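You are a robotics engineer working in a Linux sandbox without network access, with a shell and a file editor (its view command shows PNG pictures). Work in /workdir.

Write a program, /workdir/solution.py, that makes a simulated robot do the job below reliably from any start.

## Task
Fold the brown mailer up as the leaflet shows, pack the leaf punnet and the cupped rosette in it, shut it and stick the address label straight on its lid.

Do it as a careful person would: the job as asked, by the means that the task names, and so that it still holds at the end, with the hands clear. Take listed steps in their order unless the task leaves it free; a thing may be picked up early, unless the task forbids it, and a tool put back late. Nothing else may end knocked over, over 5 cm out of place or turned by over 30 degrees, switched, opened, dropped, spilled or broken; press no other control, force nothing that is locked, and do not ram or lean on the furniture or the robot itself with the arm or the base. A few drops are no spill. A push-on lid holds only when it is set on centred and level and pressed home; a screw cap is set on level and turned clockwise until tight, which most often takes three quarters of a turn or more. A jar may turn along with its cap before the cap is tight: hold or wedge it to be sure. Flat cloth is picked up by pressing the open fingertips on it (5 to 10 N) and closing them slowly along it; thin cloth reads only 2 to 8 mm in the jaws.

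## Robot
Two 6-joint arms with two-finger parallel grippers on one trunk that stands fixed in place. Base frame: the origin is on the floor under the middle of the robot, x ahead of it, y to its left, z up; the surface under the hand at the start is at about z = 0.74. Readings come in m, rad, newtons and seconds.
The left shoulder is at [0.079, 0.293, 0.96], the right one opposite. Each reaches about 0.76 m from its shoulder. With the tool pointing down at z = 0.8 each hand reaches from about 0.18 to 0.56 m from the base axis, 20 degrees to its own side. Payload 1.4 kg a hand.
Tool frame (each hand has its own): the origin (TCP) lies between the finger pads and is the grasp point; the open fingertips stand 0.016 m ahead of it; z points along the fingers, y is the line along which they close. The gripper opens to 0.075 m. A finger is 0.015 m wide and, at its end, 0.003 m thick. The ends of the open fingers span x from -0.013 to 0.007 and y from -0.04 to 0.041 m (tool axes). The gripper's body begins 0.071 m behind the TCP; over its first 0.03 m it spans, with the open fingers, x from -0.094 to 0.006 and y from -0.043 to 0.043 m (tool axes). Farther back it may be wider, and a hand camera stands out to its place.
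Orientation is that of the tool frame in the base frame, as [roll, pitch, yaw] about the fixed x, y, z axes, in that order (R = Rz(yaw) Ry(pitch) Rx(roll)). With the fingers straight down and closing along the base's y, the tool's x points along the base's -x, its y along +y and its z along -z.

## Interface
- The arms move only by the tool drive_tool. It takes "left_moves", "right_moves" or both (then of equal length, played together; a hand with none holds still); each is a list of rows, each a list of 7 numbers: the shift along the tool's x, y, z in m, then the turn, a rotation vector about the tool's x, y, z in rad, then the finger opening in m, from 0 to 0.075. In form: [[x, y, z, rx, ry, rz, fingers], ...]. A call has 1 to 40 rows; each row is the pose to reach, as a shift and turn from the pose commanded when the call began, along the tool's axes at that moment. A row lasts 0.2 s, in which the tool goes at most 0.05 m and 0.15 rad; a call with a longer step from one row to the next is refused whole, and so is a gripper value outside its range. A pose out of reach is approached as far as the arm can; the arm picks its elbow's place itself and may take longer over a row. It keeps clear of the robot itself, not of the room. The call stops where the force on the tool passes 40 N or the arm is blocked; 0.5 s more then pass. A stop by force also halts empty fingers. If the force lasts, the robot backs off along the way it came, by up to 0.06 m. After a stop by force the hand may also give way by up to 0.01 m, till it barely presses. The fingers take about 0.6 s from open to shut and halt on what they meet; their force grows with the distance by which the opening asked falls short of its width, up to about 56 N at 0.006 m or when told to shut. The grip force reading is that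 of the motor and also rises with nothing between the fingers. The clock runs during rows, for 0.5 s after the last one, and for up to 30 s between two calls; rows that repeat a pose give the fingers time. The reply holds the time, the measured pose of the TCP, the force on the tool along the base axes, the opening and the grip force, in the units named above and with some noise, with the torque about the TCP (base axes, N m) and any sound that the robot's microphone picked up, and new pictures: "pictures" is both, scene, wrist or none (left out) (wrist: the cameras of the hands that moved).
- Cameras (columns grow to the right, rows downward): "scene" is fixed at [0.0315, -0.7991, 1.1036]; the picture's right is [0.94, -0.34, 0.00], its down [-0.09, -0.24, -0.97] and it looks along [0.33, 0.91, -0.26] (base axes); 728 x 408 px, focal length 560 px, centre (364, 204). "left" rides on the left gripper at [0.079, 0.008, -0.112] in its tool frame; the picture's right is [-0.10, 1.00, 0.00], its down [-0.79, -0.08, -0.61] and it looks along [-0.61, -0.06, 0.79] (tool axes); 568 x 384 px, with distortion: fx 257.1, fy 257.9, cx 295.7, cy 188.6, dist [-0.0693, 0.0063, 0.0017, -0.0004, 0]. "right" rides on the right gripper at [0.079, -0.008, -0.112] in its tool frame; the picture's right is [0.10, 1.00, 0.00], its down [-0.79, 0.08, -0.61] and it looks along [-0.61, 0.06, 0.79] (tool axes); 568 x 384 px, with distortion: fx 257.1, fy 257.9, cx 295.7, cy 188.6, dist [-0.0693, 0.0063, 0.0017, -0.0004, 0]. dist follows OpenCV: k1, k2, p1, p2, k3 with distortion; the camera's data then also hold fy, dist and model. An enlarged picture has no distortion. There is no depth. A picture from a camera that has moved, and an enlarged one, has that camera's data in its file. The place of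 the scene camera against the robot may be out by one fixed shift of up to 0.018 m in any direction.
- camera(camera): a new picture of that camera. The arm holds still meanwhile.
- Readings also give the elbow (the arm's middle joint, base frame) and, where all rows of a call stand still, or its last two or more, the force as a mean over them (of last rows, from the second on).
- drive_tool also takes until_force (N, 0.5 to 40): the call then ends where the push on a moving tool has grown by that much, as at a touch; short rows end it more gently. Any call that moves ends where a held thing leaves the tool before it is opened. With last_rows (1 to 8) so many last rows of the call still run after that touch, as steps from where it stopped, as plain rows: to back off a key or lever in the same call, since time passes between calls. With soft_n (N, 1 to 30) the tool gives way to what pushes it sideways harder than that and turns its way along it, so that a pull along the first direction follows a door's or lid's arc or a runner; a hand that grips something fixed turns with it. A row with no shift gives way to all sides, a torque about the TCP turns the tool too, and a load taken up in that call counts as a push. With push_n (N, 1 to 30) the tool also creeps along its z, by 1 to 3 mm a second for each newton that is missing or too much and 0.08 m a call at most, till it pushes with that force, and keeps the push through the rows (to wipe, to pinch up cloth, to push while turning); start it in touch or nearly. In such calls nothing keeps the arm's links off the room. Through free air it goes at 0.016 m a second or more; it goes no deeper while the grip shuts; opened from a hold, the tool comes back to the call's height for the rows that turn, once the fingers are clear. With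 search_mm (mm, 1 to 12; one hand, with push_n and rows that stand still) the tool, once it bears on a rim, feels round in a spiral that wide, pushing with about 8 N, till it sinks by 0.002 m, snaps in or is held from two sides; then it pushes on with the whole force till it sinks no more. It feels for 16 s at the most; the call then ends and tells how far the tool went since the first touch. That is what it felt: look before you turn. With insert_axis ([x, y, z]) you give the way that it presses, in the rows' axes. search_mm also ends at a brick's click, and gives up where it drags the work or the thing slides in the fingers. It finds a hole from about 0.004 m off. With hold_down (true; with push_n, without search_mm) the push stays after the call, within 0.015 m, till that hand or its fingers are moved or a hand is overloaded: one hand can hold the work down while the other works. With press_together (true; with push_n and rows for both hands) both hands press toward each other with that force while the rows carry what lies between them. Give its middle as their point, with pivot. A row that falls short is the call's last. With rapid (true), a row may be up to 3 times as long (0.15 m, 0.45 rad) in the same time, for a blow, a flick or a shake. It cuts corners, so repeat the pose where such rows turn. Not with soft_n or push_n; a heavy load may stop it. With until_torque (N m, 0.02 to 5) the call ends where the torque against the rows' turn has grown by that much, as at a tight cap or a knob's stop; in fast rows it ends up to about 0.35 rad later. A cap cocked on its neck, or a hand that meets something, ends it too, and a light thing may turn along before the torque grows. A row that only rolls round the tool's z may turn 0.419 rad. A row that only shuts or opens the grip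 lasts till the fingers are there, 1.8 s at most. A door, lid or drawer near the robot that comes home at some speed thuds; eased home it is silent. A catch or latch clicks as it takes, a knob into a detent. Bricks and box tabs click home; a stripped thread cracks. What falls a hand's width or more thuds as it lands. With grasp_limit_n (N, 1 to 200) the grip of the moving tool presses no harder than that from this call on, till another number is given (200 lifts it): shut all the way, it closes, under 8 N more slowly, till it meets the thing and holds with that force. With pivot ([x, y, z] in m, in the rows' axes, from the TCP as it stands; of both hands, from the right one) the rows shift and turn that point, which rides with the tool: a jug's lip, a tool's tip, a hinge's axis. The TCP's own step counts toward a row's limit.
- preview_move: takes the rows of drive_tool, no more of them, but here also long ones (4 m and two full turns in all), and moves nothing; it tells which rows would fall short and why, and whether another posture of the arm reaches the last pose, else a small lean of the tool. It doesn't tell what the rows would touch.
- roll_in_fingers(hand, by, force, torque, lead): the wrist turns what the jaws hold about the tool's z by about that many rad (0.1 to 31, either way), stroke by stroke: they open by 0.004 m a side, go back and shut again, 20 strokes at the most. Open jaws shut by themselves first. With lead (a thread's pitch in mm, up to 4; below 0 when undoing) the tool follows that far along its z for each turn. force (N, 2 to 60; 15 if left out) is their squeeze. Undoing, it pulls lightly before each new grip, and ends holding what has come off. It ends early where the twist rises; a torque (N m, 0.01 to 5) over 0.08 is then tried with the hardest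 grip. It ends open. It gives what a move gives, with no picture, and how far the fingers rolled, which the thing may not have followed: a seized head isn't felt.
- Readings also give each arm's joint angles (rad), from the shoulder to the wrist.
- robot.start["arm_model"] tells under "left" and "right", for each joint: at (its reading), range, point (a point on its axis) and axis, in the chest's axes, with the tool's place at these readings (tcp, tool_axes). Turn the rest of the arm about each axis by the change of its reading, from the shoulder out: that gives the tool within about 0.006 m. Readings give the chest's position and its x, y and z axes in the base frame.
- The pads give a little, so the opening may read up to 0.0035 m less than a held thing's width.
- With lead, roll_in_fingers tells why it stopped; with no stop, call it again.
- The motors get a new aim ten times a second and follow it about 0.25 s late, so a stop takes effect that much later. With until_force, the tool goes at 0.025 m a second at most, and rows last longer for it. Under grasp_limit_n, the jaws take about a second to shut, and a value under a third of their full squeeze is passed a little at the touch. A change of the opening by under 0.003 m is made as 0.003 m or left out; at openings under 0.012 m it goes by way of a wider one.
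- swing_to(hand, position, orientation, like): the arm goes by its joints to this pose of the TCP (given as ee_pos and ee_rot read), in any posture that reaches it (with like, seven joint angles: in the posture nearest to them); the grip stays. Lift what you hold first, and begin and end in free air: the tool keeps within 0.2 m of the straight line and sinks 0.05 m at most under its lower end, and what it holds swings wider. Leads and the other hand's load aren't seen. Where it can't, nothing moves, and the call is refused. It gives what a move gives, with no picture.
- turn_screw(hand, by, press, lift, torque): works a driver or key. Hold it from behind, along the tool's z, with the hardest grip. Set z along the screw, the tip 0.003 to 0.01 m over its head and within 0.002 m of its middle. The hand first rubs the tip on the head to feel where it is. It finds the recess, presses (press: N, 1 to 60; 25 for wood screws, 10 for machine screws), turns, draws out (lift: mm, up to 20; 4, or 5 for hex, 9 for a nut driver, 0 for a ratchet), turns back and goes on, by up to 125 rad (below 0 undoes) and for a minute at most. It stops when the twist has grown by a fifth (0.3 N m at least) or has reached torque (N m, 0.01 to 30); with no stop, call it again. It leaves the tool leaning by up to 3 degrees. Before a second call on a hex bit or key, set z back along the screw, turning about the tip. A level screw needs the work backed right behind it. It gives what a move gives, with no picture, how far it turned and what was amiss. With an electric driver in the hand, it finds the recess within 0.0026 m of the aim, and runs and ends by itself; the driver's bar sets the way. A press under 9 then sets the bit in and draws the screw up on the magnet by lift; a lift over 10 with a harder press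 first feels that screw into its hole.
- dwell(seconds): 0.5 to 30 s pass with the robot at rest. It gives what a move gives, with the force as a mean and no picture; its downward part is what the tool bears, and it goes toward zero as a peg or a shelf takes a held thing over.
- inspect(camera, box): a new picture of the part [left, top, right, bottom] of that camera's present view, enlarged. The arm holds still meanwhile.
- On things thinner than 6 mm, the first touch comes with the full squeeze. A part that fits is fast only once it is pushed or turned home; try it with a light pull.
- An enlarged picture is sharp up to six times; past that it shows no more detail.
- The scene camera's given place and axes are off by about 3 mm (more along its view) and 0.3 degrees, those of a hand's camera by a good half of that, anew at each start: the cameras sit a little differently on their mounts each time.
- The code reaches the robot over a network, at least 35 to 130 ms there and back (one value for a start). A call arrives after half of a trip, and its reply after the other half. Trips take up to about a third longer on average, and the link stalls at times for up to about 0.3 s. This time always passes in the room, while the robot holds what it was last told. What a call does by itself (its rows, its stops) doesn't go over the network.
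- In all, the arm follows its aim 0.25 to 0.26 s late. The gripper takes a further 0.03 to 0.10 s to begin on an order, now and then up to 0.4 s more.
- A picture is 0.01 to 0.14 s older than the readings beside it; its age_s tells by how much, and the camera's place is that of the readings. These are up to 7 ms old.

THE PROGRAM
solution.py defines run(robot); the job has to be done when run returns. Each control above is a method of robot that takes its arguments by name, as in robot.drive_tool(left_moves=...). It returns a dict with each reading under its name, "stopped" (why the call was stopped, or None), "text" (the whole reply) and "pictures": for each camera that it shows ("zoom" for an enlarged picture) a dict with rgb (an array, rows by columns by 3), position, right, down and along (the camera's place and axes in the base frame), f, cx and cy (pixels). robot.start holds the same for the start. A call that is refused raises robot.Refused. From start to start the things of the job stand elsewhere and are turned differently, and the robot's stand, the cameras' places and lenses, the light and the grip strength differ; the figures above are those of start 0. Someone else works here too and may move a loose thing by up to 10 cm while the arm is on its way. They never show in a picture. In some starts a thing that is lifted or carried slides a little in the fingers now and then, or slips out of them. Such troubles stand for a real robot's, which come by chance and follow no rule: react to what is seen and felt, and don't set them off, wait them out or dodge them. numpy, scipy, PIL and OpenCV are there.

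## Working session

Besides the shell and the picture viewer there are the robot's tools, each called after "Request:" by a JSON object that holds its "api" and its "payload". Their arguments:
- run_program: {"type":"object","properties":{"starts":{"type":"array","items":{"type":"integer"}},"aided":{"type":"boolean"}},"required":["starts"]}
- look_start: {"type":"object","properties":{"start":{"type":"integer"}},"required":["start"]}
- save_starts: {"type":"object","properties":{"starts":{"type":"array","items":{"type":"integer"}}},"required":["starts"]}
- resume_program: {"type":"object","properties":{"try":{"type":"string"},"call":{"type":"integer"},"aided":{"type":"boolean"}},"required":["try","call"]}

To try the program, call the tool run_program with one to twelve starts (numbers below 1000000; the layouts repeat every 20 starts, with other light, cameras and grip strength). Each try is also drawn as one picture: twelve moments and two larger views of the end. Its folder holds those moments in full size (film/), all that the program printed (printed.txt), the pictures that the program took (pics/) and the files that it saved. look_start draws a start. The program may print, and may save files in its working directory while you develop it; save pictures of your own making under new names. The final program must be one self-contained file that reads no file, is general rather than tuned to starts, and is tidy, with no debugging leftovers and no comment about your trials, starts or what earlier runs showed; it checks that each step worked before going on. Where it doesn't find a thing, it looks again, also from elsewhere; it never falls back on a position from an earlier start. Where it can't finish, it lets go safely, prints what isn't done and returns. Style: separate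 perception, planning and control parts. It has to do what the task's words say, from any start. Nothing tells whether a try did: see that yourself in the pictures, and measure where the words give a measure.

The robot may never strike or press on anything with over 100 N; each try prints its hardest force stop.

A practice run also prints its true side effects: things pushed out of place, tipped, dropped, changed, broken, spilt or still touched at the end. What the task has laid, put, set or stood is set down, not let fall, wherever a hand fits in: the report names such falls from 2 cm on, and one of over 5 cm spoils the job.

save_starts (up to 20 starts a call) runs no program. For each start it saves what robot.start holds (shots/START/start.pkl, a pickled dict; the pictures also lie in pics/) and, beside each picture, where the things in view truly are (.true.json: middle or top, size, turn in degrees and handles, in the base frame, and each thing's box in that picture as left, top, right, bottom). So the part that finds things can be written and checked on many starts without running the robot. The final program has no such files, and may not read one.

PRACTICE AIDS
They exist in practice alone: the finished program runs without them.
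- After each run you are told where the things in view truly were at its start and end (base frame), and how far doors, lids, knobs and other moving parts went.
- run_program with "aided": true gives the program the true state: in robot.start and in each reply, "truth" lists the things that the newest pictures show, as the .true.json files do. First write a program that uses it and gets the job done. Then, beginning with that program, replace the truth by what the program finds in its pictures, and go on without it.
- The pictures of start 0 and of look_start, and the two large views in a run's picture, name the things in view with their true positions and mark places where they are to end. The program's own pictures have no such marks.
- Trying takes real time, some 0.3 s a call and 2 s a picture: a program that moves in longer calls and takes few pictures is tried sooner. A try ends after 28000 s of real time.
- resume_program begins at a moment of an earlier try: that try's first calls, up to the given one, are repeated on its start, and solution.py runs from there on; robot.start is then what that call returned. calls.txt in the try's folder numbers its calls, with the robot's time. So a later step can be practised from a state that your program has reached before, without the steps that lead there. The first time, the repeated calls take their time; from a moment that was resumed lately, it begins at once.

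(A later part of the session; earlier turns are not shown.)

```bash
cd /workdir/src; cat e_stroke.py g_folds.py
```

```text
# ======================================================================
# Planning: strokes of a hand on the mailer
# ======================================================================

def orientation_grid(leans=90, rolls=24, widest=66 * DEG):
    """Evenly spread orientations of a tool that points more or less down."""
    k = np.arange(leans)
    by, toward = np.arccos(1 - (1 - np.cos(widest)) * k / (leans - 1)), k * np.pi * (3 - np.sqrt(5))
    leaned = rot_z(toward) @ rot_y(by) @ rot_z(-toward)
    return (leaned[:, None] @ rot_z(np.arange(rolls) * 2 * np.pi / rolls) @ DOWN).reshape(-1, 3, 3)


ANY_WAY = orientation_grid()
TABLE = (shift([0.5, 0.0, TABLE_TOP - 0.1]), cuboid(2.0, 2.0, 0.2))


def shortage(have, want, scale):
    return (np.maximum(want - have, 0) / scale) ** 2


class Key:
    """A moment of a stroke: a point of the tool lies at a point of a panel and pushes.

    Lengths are in mm and forces in N, along the axes of the flat blank; `ways` are the tool's allowed orientations
    in the level frame of the mailer.
    """

    def __init__(self, mailer, panel, point, push=(0, 0, 0), opening=0, ways=ANY_WAY, tool=(0, 0, 0), rows=1,
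                 stop=False, rigid=False, wait=0, settle=False, insist=False):
        self.mailer, self.panel, self.rows, self.rigid = mailer, panel, rows, rigid
        self.stop, self.wait, self.settle, self.insist = stop or settle or insist or wait > 0, wait, settle, insist
        self.point, self.push = np.array(point) * MM, np.array(push, float)
        self.opening, self.tool = opening * MM, TIP + np.array(tool) * MM
        self.ways = rot_z(yaw_of(mailer.pose)) @ np.reshape(ways, (-1, 3, 3))
        self.reached, self.later_cost = False, 0

    def place(self):
        return apply(self.mailer.poses()[self.panel], self.point)

    def force(self):
        return self.mailer.poses()[self.panel][:3, :3] @ self.push

    def span(self):
        """The opening with which the hand is rated: what is held between the jaws is not in their way."""
        return max(self.opening, 0.022 * self.rigid)

    def poses(self):
        return tip_pose(self.ways, self.place(), self.tool)

    def cost(self, judge):
        return np.zeros(1) if self.reached else judge.cost(self.poses(), self.span(), self.slabs()) + self.later_cost

    def slabs(self):
        """The panels as obstacles. Those being touched are thickened on their far side, so nothing goes through."""
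        slabs = self.mailer.boxes()
        if self.opening == 0 and abs(self.point[2]) > CARD / 3:
            for name in family(self.panel):
                if name == self.panel or abs(self.mailer.angles[name]) < 20 * DEG and self.panel != "base":
                    slabs[name] = slabs[name][0] @ shift(-np.sign(self.point[2]) * BACKING / 2 * Z), PANELS[name].thick_slab
        return slabs

    def toward(self, other, t):
        """The moment a fraction t of the way to the other key."""
        between = copy.copy(other)
        between.mailer = self.mailer.toward(other.mailer, t)
        point = self.point if self.panel == other.panel else apply(inv(self.mailer.poses()[other.panel]), self.place())
        push = self.force() @ self.mailer.poses()[other.panel][:3, :3]
        between.point, between.push = point + t * (other.point - point), push + t * (other.push - push)
        between.opening = self.opening + t * (other.opening - self.opening)
        between.tool = self.tool + t * (other.tool - self.tool)
        between.stop = other.stop and t == 1
        return between


class Judge:
    """Rates poses of one hand: 0 is comfortable and clear of everything, a few is tight, 100 or more will not do."""

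    def __init__(self, arm, things, other_arm):
        self.arm, self.other_arm = arm, other_arm
        self.things = Blocks(TRUNK | things)

    def parts(self, poses, opening, slabs):
        """The costs of each pose by cause; `slabs` are the panels, which only the fingertips may come near."""
        q = inverse(self.arm.hand, poses)
        margin = joint_margin(q - self.arm.calibration.values[:6])
        costs = {"joints": shortage(margin, 0.3, 0.12) + 100 * (margin < 0.06),
                 "stretch": shortage(q[:, 2] - FOREARM_BEND, 1.1, 0.25)}
        live = np.flatnonzero(margin >= 0.06)
        if len(live) == 0:
            return costs
        balls = arm_balls(self.arm.hand, q[live], opening)
        tips = apply(poses[live], TIP + np.outer([-0.5, 0.5], Y) * opening)
        from_tips = np.linalg.norm(balls[:, :, None, :3] - tips[:, None], axis=3).min(2)
        padded = balls + np.clip(0.16 * from_tips - 5 * MM, -5 * MM, 8 * MM)[..., None] * [0, 0, 0, 1]
        panels = Blocks({"table": TABLE} | slabs)
        found = dict(zip(panels.names, shortage(panels.gaps(padded[:, :-5]), 0, 3 * MM)))
        gaps = self.things.gaps(balls[:, :-5])
        found |= zip(self.things.names, shortage(gaps, 15 * MM, 6 * MM) + 100 * (gaps < 2 * MM))
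        gap = gap_between(balls, self.other_arm)
        found["other arm"] = shortage(gap, 35 * MM, 10 * MM) + 100 * (gap < 10 * MM)
        for name, cost in found.items():
            costs[name] = np.zeros(len(poses))
            costs[name][live] = cost
        return costs

    def cost(self, poses, opening, slabs):
        return sum(self.parts(poses, opening, slabs).values()) + 0.5 * (1 + poses[:, 2, 2])


class Stroke:
    """The rows of a stroke through its keys, with the tool turned the best way at each."""

    def __init__(self, judge, keys, step=0.008):
        self.hand = judge.arm.hand
        chosen, self.cost = self._best_ways(judge, keys)
        self.corners = list(zip(chosen, keys))
        self.rows = self.corners[:1]
        for A, B, a, b in zip(chosen, chosen[1:], keys, keys[1:]):
            way = 2 * np.linalg.norm(a.toward(b, 0.5).place() - a.place())
            turn = np.abs(inverse(self.hand, A) - inverse(self.hand, B)).max()
            count = max(b.rows, int(max(way / step, turn / 0.09) + 0.5))
            for t in np.arange(1, count + 1) / count:
                key = a.toward(b, t)
                self.rows.append((tip_pose(blend(A, B, t)[:3, :3], key.place(), key.tool), key))
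        self.cost += 100 * (judge.arm.margin(np.array([T for T, _ in self.rows])).min() < 0.01)

    def _best_ways(self, judge, keys, kept=250):
        layers, total, before, best = [], None, None, None
        for key in keys:
            poses, cost = key.poses(), key.cost(judge)
            best = best if key.rigid and layers else np.argsort(cost)[:kept]
            q, cost, parents = inverse(self.hand, poses[best]), cost[best], None
            if total is not None:
                moves = total + 2 * ((q[:, None] - before) ** 2).sum(2) + 1e4 * key.rigid * (1 - np.eye(len(q), len(before)))
                parents, cost = moves.argmin(1), cost + moves.min(1)
            layers.append((poses[best], parents))
            total, before = cost, q
        at, chosen = total.argmin(), []
        for poses, parents in layers[::-1]:
            chosen.insert(0, poses[at])
            at = None if parents is None else parents[at]
        return chosen, total.min()

    def samples(self, count=10):
        return [self.rows[int(k)] for k in np.linspace(0, len(self.rows) - 1, count)]

    def swept(self, move=np.eye(4)):
        """Balls that fill the room which the arm and the moving panels need, were the mailer moved so."""
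        arm = [arm_balls(self.hand, inverse(self.hand, move @ T), key.opening) for T, key in self.samples()]
        points = np.array([borders(key.mailer)[0, ::6] for _, key in self.samples(16)])
        moving = points[np.linalg.norm(points - points[0], axis=2) > 0.03]
        return np.vstack([*arm, np.pad(apply(move, moving), ((0, 0), (0, 1)), constant_values=-0.014)])

    def parts(self):
        """The rows from one stop to the next."""
        ends = [k + 1 for k, (_, key) in enumerate(self.rows[:-1]) if k and key.stop]
        return [self.rows[a:b] for a, b in zip([0] + ends, ends + [None])]


# ======================================================================
# Planning: where the mailer should lie for the next strokes, and how to drag it there
# ======================================================================

SITES = level_pose(*grid(np.arange(0.29, 0.445, 0.0125), np.arange(-0.2, 0.201, 0.02), TABLE_TOP + CARD / 2,
                         np.arange(-115, -64, 5) * DEG))
UPRIGHT = orientation_grid(14, 12, 36 * DEG)


def crowding(mailer, moves, things):
    """The cost of the mailer's nearness to the things, after each of the moves."""
    points = np.pad(borders(mailer)[0, ::7], ((0, 0), (0, 1)))
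    return shortage(things.gaps(moved_balls(moves, points)), 14 * MM, 5 * MM).sum(0)


def choose_site(mailer, strokes, usual, judges):
    """The best site for strokes planned at the usual one, even if the mailer ends a little off it, and its cost."""
    here, sites, things = mailer.site(), SITES, judges["left"].things
    cost = 6 * np.linalg.norm(sites[:, :2, 3] - here[:2, 3], axis=1) + np.abs(wrap(yaw_of(sites) - yaw_of(here)))
    cost += (np.linalg.norm(sites[:, :2, 3] - usual[:2, 3], axis=1) / 0.12) ** 2 + (wrap(yaw_of(sites) - yaw_of(usual)) / 0.3) ** 2
    for every, errors, kept in ((4, [0], 160), (1, [-0.006, 0.006], 60)):
        more = np.zeros(len(sites))
        for stroke, error in itertools.product(strokes, errors):
            moves, corners = shift(error * X) @ sites @ inv(usual), stroke.corners[::every]
            costs = [judges[stroke.hand].cost(moves @ T, key.span(), {}) + crowding(key.mailer, moves, things) / 3 for T, key in corners]
            more += (2 * np.mean(costs, axis=0) + 0.5 * np.max(costs, axis=0)) / len(errors)
        best = np.argsort(cost + more)[:kept]
        sites, cost, more = sites[best], cost[best], more[best]
    ways = np.array([blend(here, site, t, np.zeros(3)) for site in sites for t in np.linspace(0, 1, 7)])
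    on_the_way = crowding(mailer, ways @ inv(here), things).reshape(len(sites), -1)
    cost += more + 3 * np.maximum(on_the_way.max(1) - np.maximum(on_the_way[:, 0], 4), 0)
    return sites[cost.argmin()], cost.min()


def drag_holds(mailer, goal, judges):
    """For each hand, a pose in the mailer's frame at which its fingertip can press and take the blank to the goal."""
    stages = [mailer.toward(mailer.placed(goal), t) for t in (0, 0.5, 1)]
    spots = [(45, 0), (115, 0), (180, 0)] + [(45, 80), (45, 160)] * bool(mailer.angles["back"] < 4 * DEG)
    options = {}
    for hand in HANDS:
        holds = np.concatenate([tip_pose(UPRIGHT, np.array([SIDE[hand] * u, v, 1.5]) * MM) for u, v in spots])
        cost = sum(judges[hand].cost(stage.pose @ holds, 0, stage.boxes())
                   + shortage(apply(stage.pose @ holds, TIP)[:, 0], 0.28, 0.01) for stage in stages)
        best = np.argsort(cost.reshape(len(spots), -1))[:, :3] + len(UPRIGHT) * np.arange(len(spots))[:, None]
        options[hand] = [(holds[k], cost[k], [arm_balls(hand, inverse(hand, stage.pose @ holds[k]), 0) for stage in stages])
                         for k in best.ravel()]

    def pair_cost(pair):
        (A, cost_a, balls_a), (B, cost_b, balls_b) = pair
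        gap = min(map(gap_between, balls_a, balls_b))
        return cost_a + cost_b + shortage(gap, 0.04, 0.004) + shortage(np.linalg.norm(A[:3, 3] - B[:3, 3]), 0.22, 0.05)

    pair = min(itertools.product(*options.values()), key=pair_cost)
    if pair_cost(pair) > 100:
        raise Trouble("the hands cannot both reach the blank to drag it")
    return {hand: option[0] for hand, option in zip(HANDS, pair)}


# ======================================================================
# Planning: the folds. Each is a list of keys for the hand on the given side of the mailer.
# ======================================================================

SETTING_TIME = 12


class Spring:
    """How far to fold a crease so that it stays at some angle: it keeps a share of what is beyond its elastic range."""

    ELASTIC, FARTHEST = 9, 160

    def __init__(self):
        self.shares, self.folds = [0.67], {}

    def top_for(self, name, rest):
        top, rested = self.folds.get(name, (self.ELASTIC, 0))
        return min(top + (rest - rested) / np.median(self.shares), self.FARTHEST)

    def note(self, name, top, rest):
        if 0.5 < rest / (top - self.ELASTIC) < 0.85:
            self.folds[name] = top, rest
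            self.shares.append(rest / (top - self.ELASTIC))


def grasp_ways(mailer, panel, into, spread):
    """Orientations with the pads on a panel's faces, pointing about along `into` in the flat blank's axes."""
    tilt = rot_z(-yaw_of(mailer.pose)) @ mailer.poses()[panel][:3, :3]
    z = unit(into)
    ways = tilt @ rot_z(np.arange(-spread, spread + 1, 6) * DEG) @ np.column_stack([np.cross(Z, z), Z, z])
    return np.concatenate([ways, ways @ rot_z(np.pi)])


ASTRIDE = (rot_x(np.arange(-24, 49, 3) * DEG)[:, None] @ rot_y(np.array([-6, 0, 6]) * DEG)
           @ rot_z(np.pi / 2) @ DOWN).reshape(-1, 3, 3)


BOTH_TIPS = (rot_z(np.arange(0, 360, 15) * DEG)[:, None] @ rot_y(np.arange(-45, 46, 9) * DEG) @ DOWN).reshape(-1, 3, 3)


def edge_way(side, trace, lean, bow):
    """The pads stand along the heading `trace` and lean across it; given for the right hand."""
    R = rot_z(trace * DEG) @ rot_x(lean * DEG) @ DOWN @ rot_y(-bow * DEG)
    return np.diag([SIDE[side], 1, 1]) @ R @ np.diag([1, SIDE[side], 1])


def hold_down(mailer, panel, u, v, opening):
    """Press a panel on the table with both fingertips."""
    def key(w, push=0, **options):
        return Key(mailer, panel, (u, v, w), (0, 0, -push), opening, BOTH_TIPS, **options)

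    return [key(55), key(1.5, rows=10, rigid=True), key(1.5, 24, rows=4, rigid=True), key(1.5, 24, rigid=True)]


def scoop_back(mailer, side):
    """Raise the back of the flat blank: a pad pushes on the edge of the wing, lifts it by friction and slips under."""
    s = SIDE[side]
    inward = heading(252 * DEG) * [s, 1, 1]

    def key(angle, way, pinch, lift, deep, rows, above=0, stop=True, **options):
        return Key(mailer.folded(back=angle), side + " wing", [92 * s, 194.5, above - 1.2] + deep * inward,
                   pinch * inward + lift * Z, 75, edge_way(side, *way), (-5.2, -s * 37.5, 0), rows, stop, **options)

    first = (182, 10, 0)
    keys = [key(0, first, 0, 0, -8, 1, 25), key(0, first, 0, 0, -8, 4, 5, settle=True), key(0, first, 0, -2, -8, 4),
            key(0, first, 6, -1, 0, 6, stop=False), key(0, first, 6, -1, 0, 2), key(8, first, 6, 1, 0, 7),
            key(8, (180, 12, 30), 6, 1, 0, 8), key(8, (148, 22, 30), 5, 1, 0, 8), key(16, (148, 22, 30), 3.5, 1.5, 0, 4),
            key(30, (148, 22, 30), 3, 1.5, 3, 6), key(50, (155, 22, 30), 2, 1, 10, 7),
            key(70, (160, 22, 30), 0.5, 1.2, 20, 8, wait=SETTING_TIME), key(50, (155, 22, 30), 0, 0, 10, 6, stop=False),
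            key(24, (150, 22, 30), 0, 0, 0, 6, stop=False)]
    away = key(24, (150, 22, 30), 0, 0, -10, 6, 35)
    away.point[0] += s * 70 * MM
    return keys + [away]


def rocked(mailer):
    """The blank with its raised back pressed flat, so that its front stands off the table."""
    angle = min(mailer.angles["back"] - 3 * DEG, 28 * DEG)
    return Mailer(mailer.pose @ PANELS["back"].fold(-angle), mailer.angles | {"back": angle})


def rock(mailer, side):
    """Rock the blank: one fingertip presses just behind the back crease, and the base comes up against the other."""
    s, blank, behind = SIDE[side], rocked(mailer), 14
    angle = blank.angles["back"]
    ahead = np.sqrt(77.5 ** 2 - (behind * np.sin(angle)) ** 2) - behind * np.cos(angle)
    way = edge_way(side, 180, np.arctan2(ahead * np.sin(angle), behind + ahead * np.cos(angle)) / DEG, 42)

    def key(w, push=0, **options):
        return Key(blank, "back", (45 * s, 49 + behind, w), (0, 0, -push), 75, way, (4, -s * 38.7, 0), **options)

    return [key(47), key(1.5, rows=10), key(1.5, 24, rows=4), key(1.5, 24)]


def sweep_front(mailer, side):
    """Fold the front wall of the rocked blank by its edge."""
    s, blank, start = SIDE[side], rocked(mailer), mailer.angles["front"] / DEG

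    def key(angle, pinch, lift, opening, rows, point=(45, -112.9, -1.5), way=(180, -12, 20), up=22, **options):
        return Key(blank.folded(front=angle), "front", np.multiply(point, (s, 1, 1)), (0, pinch, lift), opening,
                   edge_way(side, *way), (0, s * opening / 2, -up), rows, **options)

    top = partial(key, 100, 0, 3.5, 24, way=(180, -5, 25), up=18)
    return [key(start, 0, 0, 50, 1, (45, -140, 23)), key(start, 0, 0, 50, 5, (45, -124, -8), settle=True),
            key(start, 3, 1, 50, 5), key(start, 3, 2, 50, 2, stop=True), key(max(start, 30), 2.5, 3.5, 50, 6, stop=True),
            key(70, 0, 3.5, 36, 6), top(5), top(1, stop=True), key(70, 0, 1, 36, 5), key(30, 0, 0, 50, 6),
            key(30, 0, 0, 50, 6, (55, -165, 19))]


def push_back(mailer, side, top):
    """Fold the raised back wall to `top` and hold it there.

    At first the fingers' straight edge pushes on the lid's corner, as the wing would give way; then their tips move
    down to the wall itself.
    """
    s, start, lid = SIDE[side], mailer.degrees("back"), mailer.degrees("lid")
    ways = [rot_x(-lean * DEG) @ rot_y(s * bow * DEG) @ rot_z(np.pi / 2 + s * skew * DEG) @ DOWN
            for lean in range(-10, 31, 5) for bow in range(20, 41, 5) for skew in range(-20, 21, 10)]

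    def corner(angle, u, v, deep, push=0, **options):
        bent = mailer.folded(back=angle, lid=max(lid, 9 * (push > 0)))
        return Key(bent, "lid", (s * u, v, 0), (-0.4 * s * push, -0.4 * push, push), 0, ways, (5, 0, -deep), **options)

    def behind(angle, u, v, w, push=0, **options):
        return Key(mailer.folded(back=angle), "back", (s * u, v, w), (0, 0, push), **options)

    if start < 70:
        deep = min(20, 2.3 * start)
        keys = [corner(start, 95, 220, -25), corner(start, 92, 214, deep, settle=True), corner(start, 79, 207, deep, stop=True),
                *(corner(angle, 79, 203, 26, 1.5, rows=5, stop=True) for angle in (35, 50, 65, 80) if start + 8 < angle <= top)]
    else:
        keys = [behind(start, 130, 166, -30), behind(start, 80, 166, -14)]
    if top < 90:
        keys[-1].wait = SETTING_TIME
        return keys + [corner(28, 82, 207, 20), corner(28, 95, 220, 20), corner(28, 100, 220, -30)]
    stages = [(95, 76, 170, -4, 1.5), (112, 66, 135, -4, 2), (130, 55, 102, -3, 3)]
    return [*keys, *(behind(*stage, stop=True) for stage in stages), behind(top, 55, 98, -3, 4),
            behind(top, 55, 98, -3, 4, rows=2, wait=SETTING_TIME), *(behind(*stage[:4], stage[4] / 2) for stage in stages[::-1]),
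            behind(84, 95, 160, -22), behind(84, 150, 160, -28)]


def take_front(mailer, side):
    """Pinch the front wall, which stands it upright."""
    s, angle = SIDE[side], min(mailer.angles["front"], np.pi / 2)
    v = -49 - (64 * np.cos(angle) + 33 / np.tan(angle)) / 2
    ways = grasp_ways(mailer.folded(front=90), "front", Y, 48)
    ways = ways[ways[:, 0, 2] * s < -0.45]
    taken = Mailer(mailer.pose @ shift([0, (v + 49) * MM, 0]), mailer.angles).folded(front=90)
    u, opening = (38, 36) if mailer.angles[side + " outer"] > 1 else (48, 56)
    return [Key(mailer, "base", (s * (u + 20), v, 83), opening=opening, ways=ways),
            Key(mailer, "base", (s * u, v, 33), opening=opening, ways=ways, rigid=True, rows=8),
            Key(taken, "base", (s * u, -49, 33), ways=ways, rigid=True, rows=8)]


def fold_ear(mailer, side, wall, top):
    """Push an ear far round with one finger while the other backs its wall, so that it springs back square."""
    name, s, t = f"{side} {wall} ear", SIDE[side], 1 if wall == "back" else -1
    start = mailer.angles[name] / DEG
    ways = np.array([rot_z(s * t * skew * DEG) @ rot_y(s * by * DEG) @ rot_z((1 - s * t) * np.pi / 2) @ DOWN
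                     for skew in range(-6, 31, 6) for by in range(6, 55, 3)])

    def key(angle, radius, height, opening, w=-2, push=0, **options):
        return Key(mailer.folded(**{name: angle}), name, (s * (80 + radius), t * (49 + height), w), (0, 0, push),
                   opening, ways, (0, -s * opening / 2, 0), **options)

    sweep = [key(*stage, push=2) for stage in ((0, 37, 14, 38), (28, 39, 19, 38), (50, 38, 24, 38), (75, 35, 27, 39),
                                               (100, 31, 29, 36)) if stage[0] > start - 1]
    gap = 2 + 24 * np.sin(top * DEG)
    return [key(start, 62, 50, 38, -14), key(start, 37, 14, 38, -10), *sweep,
            key(125, 26, 29, 26, push=2, rows=3, stop=True), key(top, 24, 28, gap, push=2, rows=5),
            key(top, 24, 28, gap, push=2, rows=2, wait=SETTING_TIME), key(125, 26, 27, 26, push=1, rows=5),
            key(100, 28, 25, 34, -3), key(90, 30, 25, 38, -14), key(90, 30, 55, 38, -45)]


def side_key(mailer, side, angles, radius, v, w, push=0, drag=0, opening=0, **options):
    """A fingertip lies behind the inner wall; of open jaws it is the inner one."""
    s = SIDE[side]
    if opening:
        options |= {"ways": ASTRIDE, "tool": (0, s * opening / 2, 0)}
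    folded = mailer.folded(**{f"{side} {part}": angle for part, angle in zip(("outer", "top", "inner"), angles)})
    return Key(folded, side + " inner", (s * (153.1 + radius), v, w), (s * drag, 0, push), opening, **options)


def roll_side(mailer, side):
    """From under the raised side flap: sweep it up, roll it in over the ears and bring the jaws round it."""
    key = partial(side_key, mailer, side)
    return [key((7, 0, 0), 78, -34, -11), key((7, 0, 0), 50, -34, -9, stop=True),
            key((35, 0, 0), 47, -20, -10, 1.5), key((60, 0, 0), 42, -12, -4, 1.5), key((91, 0, 0), 38, -8, -3, 2),
            key((91, 20, 0), 38, -8, -3, 3, opening=1), key((91, 30, 0), 39, -8, -3, 3, opening=66, rows=12, stop=True),
            key((91, 55, 10), 42, -8, -3, 3, 1, 66), key((91, 70, 25), 45, -8, -3, 3, 1, 66, stop=True),
            key((91, 72, 55), 44, -6, -3, 2, 1, 60, stop=True), key((90, 75, 80), 42, -5, -3, 2, 0.5, 36, rows=5, stop=True),
            key((90, 85, 88), 40, -5, -1.5, opening=18, rows=5, stop=True)]


def press_ridge(mailer, side, force):
    """Leave the side wall and press its ridge home."""
    s = SIDE[side]

    def key(v, w, opening, push=0, **options):
        return Key(mailer, "base", (s * 80, v, w), (0, 0, -push), opening, ASTRIDE, **options)

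    return [key(-5, 20, 30), key(-12, 80, 30, rows=6), key(-12, 80, 0, rows=4), key(-10, 65, 0, rows=4),
            key(-10, 65, 0, force, rows=4), key(-10, 65, 0, force, rows=3, stop=True), key(-10, 66, 0, rows=2),
            key(-25, 100, 0)]
```

```bash
cd /workdir/src; cat b_body.py b_box.py b_scene.py l_eye.py
```

```text
# ======================================================================
# The robot's shape, as balls
# ======================================================================

def ball_row(a, b, count):
    """Evenly spaced balls (x, y, z, radius) from a to b, given in mm."""
    return np.linspace(a, b, count) * MM


FINGER_BALLS = np.vstack([
    ball_row((-1, 1.5, 12, 4.5), (-3, 5, -17, 7.5), 5), ball_row((-5, 7, -28, 9.5), (-8, 12, -58, 13), 3),
    ball_row((-10, 2, 4, 4.5), (-33, 5, -21, 6), 5), ball_row((-19, 5, -18, 8), (-30, 11, -56, 13), 3),
    ball_row((-40, 6, -32, 8), (-58, 9, -50, 10), 3), ball_row((-52, 12, -60, 12), (-88, 11, -61, 10), 3)])
PALM_BALLS = np.vstack([
    *(ball_row((-82, y, -80, 14), (-6, y, -80, 14), 5) for y in (-30, 0, 30)),
    ball_row((-44, 0, -105, 33), (-44, 0, -166, 35), 3), ball_row((-82, 0, -98, 16), (-82, 0, -98, 16), 1)])
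CAMERA_BALLS = {hand: np.vstack([ball_row((0, 0, -118, 9), (62, 6 * side, -120, 8), 5),
                                 ball_row((82, 8 * side, -120, 17), (82, 8 * side, -120, 17), 1)])
                for hand, side in (("left", 1), ("right", -1))}
WRIST_BALLS = np.vstack([ball_row((72, 0, 0, 40), (62, 0, 35, 40), 2), ball_row((0, 0, 74, 46), (30, 0, 60, 40), 2)])
FOREARM_BALLS = ball_row((-60, 0, 0, 42), (-60, 0, 245, 38), 6)
UPPER_ARM_BALLS = ball_row((0, 0, 0, 50), (0, 0, 264, 50), 5)
RAIL_BALLS = ball_row((-12, -24, -66, 12), (-12, 24, -66, 12), 5)
ARM_FEET = np.vstack([ball_row((0, 0, -80, 55), (0, 0, -20, 60), 3) + [*SHOULDER[hand], 0] for hand in HANDS])


def hand_balls(hand, opening):
    """The gripper in its tool frame."""
    finger = FINGER_BALLS + [0, opening / 2, 0, 0]
    return np.vstack([finger, finger * [1, -1, 1, 1], PALM_BALLS, CAMERA_BALLS[hand]])


def moved_balls(T, balls):
    centres = apply(T, balls[:, :3])
    return np.concatenate([centres, np.broadcast_to(balls[:, 3:], centres.shape[:-1] + (1,))], -1)


def arm_balls(hand, q, opening):
    """Gripper, wrist, forearm and upper arm in the base frame."""
    points, directions, T = chain(hand, q)
    back, side = -directions[..., 4, :], directions[..., 3, :]
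    wrist = pose(np.stack([back, side, np.cross(back, side)], -1), points[..., 4, :])
    forearm = pose(rot_z(q[..., 0]) @ rot_y(q[..., 1] + q[..., 2]), points[..., 2, :])
    upper_arm = pose(rot_z(q[..., 0]) @ rot_y(q[..., 1]), points[..., 1, :])
    return np.concatenate([moved_balls(T, hand_balls(hand, opening)), moved_balls(wrist, WRIST_BALLS),
                           moved_balls(forearm, FOREARM_BALLS), moved_balls(upper_arm, UPPER_ARM_BALLS)], -2)


def gap_between(a, b):
    """The least distance between the balls `a` (or each of several such sets) and the balls `b`."""
    flat = a.reshape(-1, 4)
    gaps = np.concatenate([(cdist(flat[k:k + 500, :3], b[:, :3]) - b[:, 3]).min(1) for k in range(0, len(flat), 500)])
    return (gaps.reshape(a.shape[:-1]) - a[..., 3]).min(-1)


def behind_balls(eyes, points, balls):
    """Which of the points (columns) the balls hide from each eye (rows)."""
    rays, centres = points - eyes[:, None], balls[:, :3] - eyes[:, None]
    lengths = np.linalg.norm(rays, axis=2, keepdims=True)
    along = rays / lengths @ centres.swapaxes(1, 2)
    beside = (centres ** 2).sum(2)[:, None] - along ** 2
    return ((along > 0) & (along < lengths) & (beside < balls[:, 3] ** 2)).any(2)


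class Slab:
    """A convex outline in the plane z = 0 of some frame, with a thickness."""

    def __init__(self, outline, thickness):
        corners = cv2.convexHull(np.array(outline, np.float32)[:, :2].copy())[:, 0].astype(float)
        sides = np.roll(corners, -1, 0) - corners
        normals = sides[:, ::-1] * [1, -1] / np.linalg.norm(sides, axis=1, keepdims=True)
        self.corners, self.thickness = corners, thickness
        self.planes = np.vstack([(0, 0, 1, 0), np.c_[normals, np.zeros(len(sides)), -(normals * corners).sum(1)]])


def cuboid(length, width, height):
    return Slab(np.array([(1, 1), (-1, 1), (-1, -1), (1, -1)]) * [length / 2, width / 2], height)


class Blocks:
    """Obstacles by name, each a pose and a slab."""

    def __init__(self, slabs):
        self.names = list(slabs)
        self.planes = [(slab.planes @ inv(T)).astype(np.float32) for T, slab in slabs.values()]
        self.half = [np.float32(slab.thickness / 2) for _, slab in slabs.values()]

    def distances(self, balls):
        """The distance of each ball (columns) from each obstacle (rows)."""
        centres, radii = np.c_[balls[:, :3], np.ones(len(balls))].T.astype(np.float32), balls[:, 3].astype(np.float32)
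        rows = []
        for planes, half in zip(self.planes, self.half):
            heights = planes @ centres
            beside, above = heights[1:].max(0), np.abs(heights[0]) - half
            outside = np.sqrt(np.maximum(beside, 0) ** 2 + np.maximum(above, 0) ** 2)
            rows.append(outside + np.minimum(np.maximum(beside, above), 0) - radii)
        return np.array(rows)

    def gaps(self, balls):
        """The least distance of each obstacle from a set of balls, or from each of several sets."""
        return self.distances(balls.reshape(-1, 4)).reshape(-1, *balls.shape[:-1]).min(-1)

    def cover(self, eye, points):
        """Which points are hidden from the eye."""
        rays, hidden = (points - eye).T.astype(np.float32), np.zeros(len(points), bool)
        for planes, half in zip(self.planes, self.half):
            planes = np.vstack([planes[0] * sign - [0, 0, 0, half] for sign in (1, -1)] + [planes[1:]])
            closing = planes[:, :3] @ rays
            at = -(planes @ [*eye, 1])[:, None] / np.where(closing == 0, 1e-9, closing)
            hidden |= np.where(closing < 0, at, 0).max(0) < np.where(closing < 0, 1, at).min(0, initial=1)
        return hidden


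PLINTH = (shift([0.0, 0.0, 0.82]), cuboid(0.344, 1.1, 0.09))
TRUNK = {"plinth": PLINTH, "mast": (shift([-0.067, 0.0, 1.4]), cuboid(0.11, 0.11, 1.1)),
         **{hand + " shoulder": (shift(SHOULDER[hand]), cuboid(0.14, 0.14, 0.16)) for hand in HANDS}}
TABLE_TOP, CARD = 0.74, 0.003



# ======================================================================
# The mailer: panels on creases. Its frame has u to the right, v toward the lid and w up.
# ======================================================================

BACKING = 0.03


class Panel:
    """A panel of the blank: its outline when flat, and the crease on which it folds up (given in mm)."""

    def __init__(self, parent, crease, outward, outline):
        self.parent = parent
        self.outward = np.array([*outward, 0.0])
        self.axis = np.cross(self.outward, Z)
        self.crease = self.outward * crease * MM
        self.outline = np.c_[np.array(outline) * MM, np.zeros(len(outline))]
        self.slab, self.thick_slab = Slab(self.outline, CARD), Slab(self.outline, CARD + BACKING)

    def fold(self, angle):
        R = from_rotvec(self.axis * angle)
        return pose(R, self.crease - R @ self.crease)


def mirrored(half):
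    return [*half, *((-u, v) for u, v in half[::-1])]


PANELS = {
    "base": Panel(None, 0, (0, 1), mirrored([(83.3, -49), (83.3, 49)])),
    "front": Panel("base", 49, (0, -1), mirrored([(80, -49), (80, -112.9), (11.5, -112.9), (8, -104)])),
    "back": Panel("base", 49, (0, 1), mirrored([(80, 49), (80, 112.9), (72.3, 112.9), (72.3, 111.6)])),
    "lid": Panel("back", 111.6, (0, 1), mirrored([(72.2, 111.6), (72.2, 206.4)])),
    "tuck": Panel("lid", 206.4, (0, 1), mirrored([(67.6, 206.4), (67.6, 245), (66.2, 251), (61.4, 258.6),
                                                  (54, 263.7), (48, 265)]))}
SIDE = {"left": -1, "right": 1}
for side_name, side_sign in SIDE.items():
    for part, holder, place, corners in (
            ("outer", "base", 83.3, [(83.3, -50.6), (147.6, -50.6), (147.6, 50.6), (83.3, 50.6)]),
            ("top", side_name + " outer", 146.3, [(146.3, -46.5), (153.1, -46.5), (153.1, 46.5), (146.3, 46.5)]),
            ("inner", side_name + " top", 153.1, [(153.1, -46.5), (214.6, -43.7), (214.6, 43.7), (153.1, 46.5)]),
            ("front ear", "front", 80, [(80, -53.3), (80, -110.2), (100.3, -109.3), (125.1, -94.6), (125.1, -56.9),
                                        (121.3, -53.3)]),
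            ("back ear", "back", 80, [(80, 53.3), (121.3, 53.3), (125.1, 56.9), (125.1, 94.6), (100.3, 109.3),
                                      (80, 110.2)]),
            ("wing", "lid", 72.2, [(72.2, 116.4), (81, 117.1), (90.6, 120.7), (106, 131.8), (126.3, 155.8),
                                   (126.3, 182.1), (72.2, 201.4)])):
        PANELS[f"{side_name} {part}"] = Panel(holder, place, (side_sign, 0), [(side_sign * u, v) for u, v in corners])
CREASES = list(PANELS)[1:]


def family(name):
    """A panel and all that hang on it."""
    return [name, *(member for child, panel in PANELS.items() if panel.parent == name for member in family(child))]


class Mailer:
    """Where the mailer is, and how far each crease is folded."""

    def __init__(self, T, angles=None):
        self.pose = T
        self.angles = {name: 0.0 for name in PANELS} | (angles or {})

    def folded(self, **degrees):
        return Mailer(self.pose, self.angles | {name: angle * DEG for name, angle in degrees.items()})

    def placed(self, T):
        return Mailer(T, self.angles)

    def site(self):
        """Its pose without any tilt."""
        return level_pose(*self.pose[:2, 3], TABLE_TOP + CARD / 2, yaw_of(self.pose))

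    def degrees(self, name):
        return self.angles[name] / DEG

    def toward(self, other, t):
        angles = {name: a + t * (other.angles[name] - a) for name, a in self.angles.items()}
        return Mailer(blend(self.pose, other.pose, t, np.zeros(3)), angles)

    def poses(self):
        """For each panel, what takes its points from the flat blank to the base frame."""
        poses = {None: self.pose}
        for name, panel in PANELS.items():
            poses[name] = poses[panel.parent] @ panel.fold(self.angles[name])
        return poses

    def boxes(self):
        poses = self.poses()
        return {name: (poses[name], panel.slab) for name, panel in PANELS.items()}


# ======================================================================
# The things round the mailer
# ======================================================================

BOARD_TOP, FEEDER_TOP, LEAFLET_LEAN = 0.752, 0.815, 30 * DEG
LABEL_SIZE = np.array([62, 72]) * MM
SHAPES = {
    "leaflet": (pose(rot_x(-LEAFLET_LEAN), np.zeros(3)) @ shift([0, 0.01, 0.16]), cuboid(0.44, 0.02, 0.32)),
    "feeder": (shift([0, 0.047, -0.038]), cuboid(0.12, 0.118, 0.075)),
    "label": (np.eye(4), cuboid(*LABEL_SIZE, 0.002)),
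    "board": (shift([0, 0, -0.006]), cuboid(0.13, 0.22, 0.012)),
    "punnet": (shift([0, 0, 0.0085]), cuboid(0.085, 0.052, 0.017)),
    "rosette": (shift([0, 0, 0.0115]), cuboid(0.048, 0.048, 0.023))}
EVERYTHING = [*SHAPES, "far side"]
UNEXPLORED = {"table top": (shift([0.5, 0, TABLE_TOP]), cuboid(2, 2, 0.17)),
              "far side": (level_pose(0.53, 0, TABLE_TOP, -np.pi / 2) @ SHAPES["leaflet"][0], cuboid(2, 0.02, 0.32))}


class Scene:
    """Where the mailer and the other things are, as far as is known."""

    def __init__(self):
        self.mailer = Mailer(level_pose(0.32, 0, TABLE_TOP + CARD / 2, -np.pi / 2))
        self.places = {}
        self.unexplored = set(UNEXPLORED)

    def things(self, without=()):
        """The obstacles besides the mailer, and where there may be some that have not been seen yet."""
        places = self.places | ({"feeder": self.places["label"]} if "label" in self.places else {})
        found = {name: (T @ SHAPES[name][0], SHAPES[name][1]) for name, T in places.items()}
        found |= {name: UNEXPLORED[name] for name in self.unexplored}
        return {name: block for name, block in found.items() if name not in without}

    def level_at(self, T):
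        """The height of what lies under a pose: the board or the table."""
        on_board = "board" in self.places and (np.abs((inv(self.places["board"]) @ T)[:2, 3]) < [0.07, 0.115]).all()
        return BOARD_TOP if on_board else TABLE_TOP


# ======================================================================
# Perception: where to look, and keeping the scene up to date
# ======================================================================

VIEW_WAYS = orientation_grid(40, 16, 52 * DEG)
OUTER_SPOTS = [(0.42, 0.32), (0.33, 0.25), (0.5, 0.2), (0.35, 0.45), (0.4, 0.0)]
USUAL_SIDE = {"board": "left", "punnet": "left", "rosette": "left", "label": "right"}


class Eye:
    def __init__(self, hands):
        self.hands, self.rig, self.scene = hands, hands.rig, hands.scene
        self.sightings, self.blanks = [], []

    def viewpoints(self, hand, target, distances, above_centre=0.36):
        """Poses of a hand whose camera looks at the target past the fingers, and what each costs."""
        sight = unit([0, -above_centre, 1])
        poses = np.concatenate([tip_pose(VIEW_WAYS, target, apply(self.rig.mounts[hand], sight * d)) for d in distances])
        judge = self.hands.judge(hand, self.rig[OTHER[hand]].balls() + [0, 0, 0, 0.025])
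        return poses, judge.cost(poses, self.rig[hand].width, self.scene.mailer.boxes())

    def aim(self, hand, points, distance, bearing=Z):
        """Bring a hand's camera to where it sees the points, from above or from the side of the bearing."""
        points = np.reshape(points, (-1, 3))[::1 + np.size(points) // 90]
        target, arm = (points.min(0) + points.max(0)) / 2, self.rig[hand]
        poses, cost = self.viewpoints(hand, target, [distance, 1.2 * distance])
        cameras, lens = poses @ self.rig.mounts[hand], self.rig.lenses[hand]
        away = cameras[:, :3, 3] - target
        cost += 30 * (1 - away @ unit(bearing) / np.linalg.norm(away, axis=1)) + 0.5 * np.abs(inverse(hand, poses) - arm.joints).max(1)
        own = moved_balls(inv(self.rig.mounts[hand]), np.vstack([hand_balls(hand, arm.width), RAIL_BALLS]))
        for k in np.argsort(cost)[:150]:
            local = apply(inv(cameras[k]), points)
            hidden = (behind_balls(cameras[k, None, :3, 3], points, self.rig[OTHER[hand]].balls())[0] | ~lens.sees(local)
                      | behind_balls(np.zeros((1, 3)), local, own[own[:, 2] > own[:, 3]])[0])
            cost[k] -= 14 * (1 - hidden.mean())
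        if cost.min() > 40:
            raise Trouble(f"the {hand} hand finds no place to look from")
        self.hands.go(hand, poses[cost.argmin()], settle=False)

    def look_down_at(self, hand, target, distance, bearing=Z):
        self.aim(hand, target, distance, bearing)
        return self.rig.look(hand)

    def sight_blank(self, picture):
        """Find the flat blank in a hand's picture, and refit the calibration and the blank's place to it."""
        fit = fit_blank(picture, self.scene.mailer.pose, 3.2 * DEG)
        if not fit.good:
            fit = max((fit_blank(picture, guess, 0) for guess in search_blank(picture)), key=lambda f: f.matched)
        if not fit.good:
            return False
        seen = picture.pose @ fit.pose
        for blanks in [self.blanks] * bool(self.blanks) + [self.blanks + [seen]]:
            sightings = self.sightings + [Sighting(picture, fit, len(blanks) - 1)]
            calibrations, blanks, misfits = calibrate(sightings, blanks)
            if misfits.max() < 12:
                break
        self.sightings, self.blanks = sightings, list(blanks)
        self.scene.mailer = Mailer(blanks[-1])
        for hand in HANDS:
            self.rig[hand].recalibrate(calibrations[hand])
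        return True

    def calibrate_arm(self, hand, count=9):
        """Look at the blank from postures that differ as much as they can."""
        targets = [[0.33, -SIDE[hand] * y, TABLE_TOP] for y in (0.02, -0.08, 0.12)]
        if not any(self.sight_blank(self.look_down_at(hand, target, 0.33)) for target in targets):
            raise Trouble("the flat mailer was not found")
        tried = [self.rig[hand].joints]
        while sum(s.picture.hand == hand for s in self.sightings) < count:
            if len(tried) > 2 * count:
                raise Trouble(f"the {hand} arm could not be calibrated")
            poses, cost = self.viewpoints(hand, apply(self.scene.mailer.pose, [0, 0.03, 0]), [0.25, 0.3], 0.25)
            joints = inverse(hand, poses)
            novelty = np.linalg.norm((joints[:, None] - tried) * [2, 2, 2, 1.5, 1.5, 0.7], axis=2).min(1)
            self.hands.go(hand, poses[np.argmax(np.minimum(novelty, 0.6 * len(tried)) - 0.3 * cost)], settle=False)
            tried.append(self.rig[hand].joints)
            self.sight_blank(self.rig.look(hand))

    def zoom(self, name, points):
        """A picture of a camera, enlarged to show the points."""
        camera = self.rig.camera(name)
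        size = np.array([camera.width, camera.height])
        at = np.clip(camera.project(points), 0, size)
        half = size * np.clip(((at.max(0) - at.min(0) + 16) / size).max(), 0.17, 1) / 2
        middle = np.clip((at.max(0) + at.min(0)) / 2, half, size - half)
        return self.rig.look(name, [*(middle - half), *(middle + half)])

    def place_scene_camera(self):
        blank = self.scene.mailer.pose
        for _ in range(2):
            picture = self.zoom("scene", apply(blank, OUTLINE))
            fit = fit_blank(picture, blank, 1.6 * DEG)
            if fit.good:
                self.rig.lenses["scene"].pose = picture.pose @ place_camera(Sighting(picture, fit, 0), blank)

    def survey(self):
        """Calibrate the arms and the fixed camera on the flat blank, and find the things round it."""
        for hand in HANDS:
            self.hands.park(hand, OPEN)
        for hand in HANDS:
            self.calibrate_arm(hand)
            self.hands.park(hand)
        self.place_scene_camera()
        self.find_leaflet()
        for name in USUAL_SIDE:
            self.find(name)
        self.scene.unexplored.remove("table top")

    def find_leaflet(self):
        """Find where the leaflet stands; till then the arms keep off the whole far side of the table."""
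        pictures = [self.rig.look("scene")]
        for hand in HANDS:
            s = SIDE[hand]
            pictures.append(self.look_down_at(hand, [0.6, -s * 0.05, 0.76], 0.45, [-1, -s * 0.4, 1]))
            self.hands.park(hand)
        T, rating = LOOKS["leaflet"].search(pictures, level_pose(0.68, 0, TABLE_TOP, -np.pi / 2), (0.35, 0.2), 50 * DEG)
        if rating > 0.3:
            self.scene.places["leaflet"] = T
            self.scene.unexplored.remove("far side")

    def find(self, name):
        """Look for a thing where it was last seen, and then all over the table; tell the hand that is nearest to it."""
        usual = USUAL_SIDE[name]
        spots = [(x, -SIDE[hand] * y) for hand in (usual, OTHER[usual]) for x, y in OUTER_SPOTS]
        last = self.scene.places.get(name)
        if last is not None and self.look_closely(name, last, 0.03):
            return nearest_hand(self.scene.places[name])
        for x, y in ([] if last is None else [last[:2, 3]]) + spots:
            frame = level_pose(x, y, FEEDER_TOP if name == "label" else BOARD_TOP, -np.pi / 2)
            picture = self.look_down_at(self.free_hand(frame), frame[:3, 3], 0.33)
            guess, _ = LOOKS[name].search([picture], frame, (0.27, 0.22), np.pi)
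            if self.look_closely(name, guess, 0.012):
                return nearest_hand(self.scene.places[name])
        raise Trouble(f"the {name} was not found")

    def free_hand(self, T):
        """The hand nearest to a pose, with the other one out of its way."""
        hand = nearest_hand(T)
        if np.linalg.norm((self.rig[OTHER[hand]].tip() - T[:3, 3])[:2]) < 0.3:
            self.hands.park(OTHER[hand])
        return hand

    def look_closely(self, name, guess, reach):
        """Whether the thing lies within reach of the guess; if so, its place is noted."""
        look, hand = LOOKS[name], self.free_hand(guess)
        if name in GOODS:
            guess = level_pose(*guess[:2, 3], self.scene.level_at(guess), yaw_of(guess))
        corners = apply(guess, (min(look.radius, 0.075) + reach) * np.c_[(*grid((-1, 1), (-1, 1)), np.zeros(4))])
        self.aim(hand, corners, 0.3 if name == "board" else 0.22)
        picture = self.rig.look(hand) if name == "board" else self.zoom(hand, corners)
        T, rating = look.search([picture], guess, (reach, reach), np.pi)
        if rating > 0.25:
            self.scene.places[name] = T
        return rating > 0.25

    def track(self, hand, spreads, reach=0.016):
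        """Measure where the mailer is and how it is folded; `spreads` tells by how many degrees some creases may be out."""
        expected, s = self.scene.mailer.placed(self.scene.mailer.site()), SIDE[hand]
        points = borders(expected)[0]
        watched = points[borders_of(["base", "front", "back", *spreads])]
        pictures = []
        for bearing in ((0.35 * s, -0.25, 1), (s, -0.3, 1), (0, -0.8, 1), (-0.2 * s, 0.2, 1)):
            with contextlib.suppress(Trouble):
                self.aim(hand, watched, 0.28, expected.site()[:3, :3] @ bearing)
            pictures += [self.zoom(camera, points) for camera in ([hand] if pictures else [hand, "scene"])]
            tracker = Tracker(pictures, expected, spreads, self.scene.things()).fit(reach, 8 * DEG)
            if tracker.sure():
                break
        if tracker.support() < 0.3:
            raise Trouble("the mailer is not where it was expected")
        self.scene.mailer = tracker.mailer


def nearest_hand(T):
    return "left" if T[1, 3] > 0 else "right"
```

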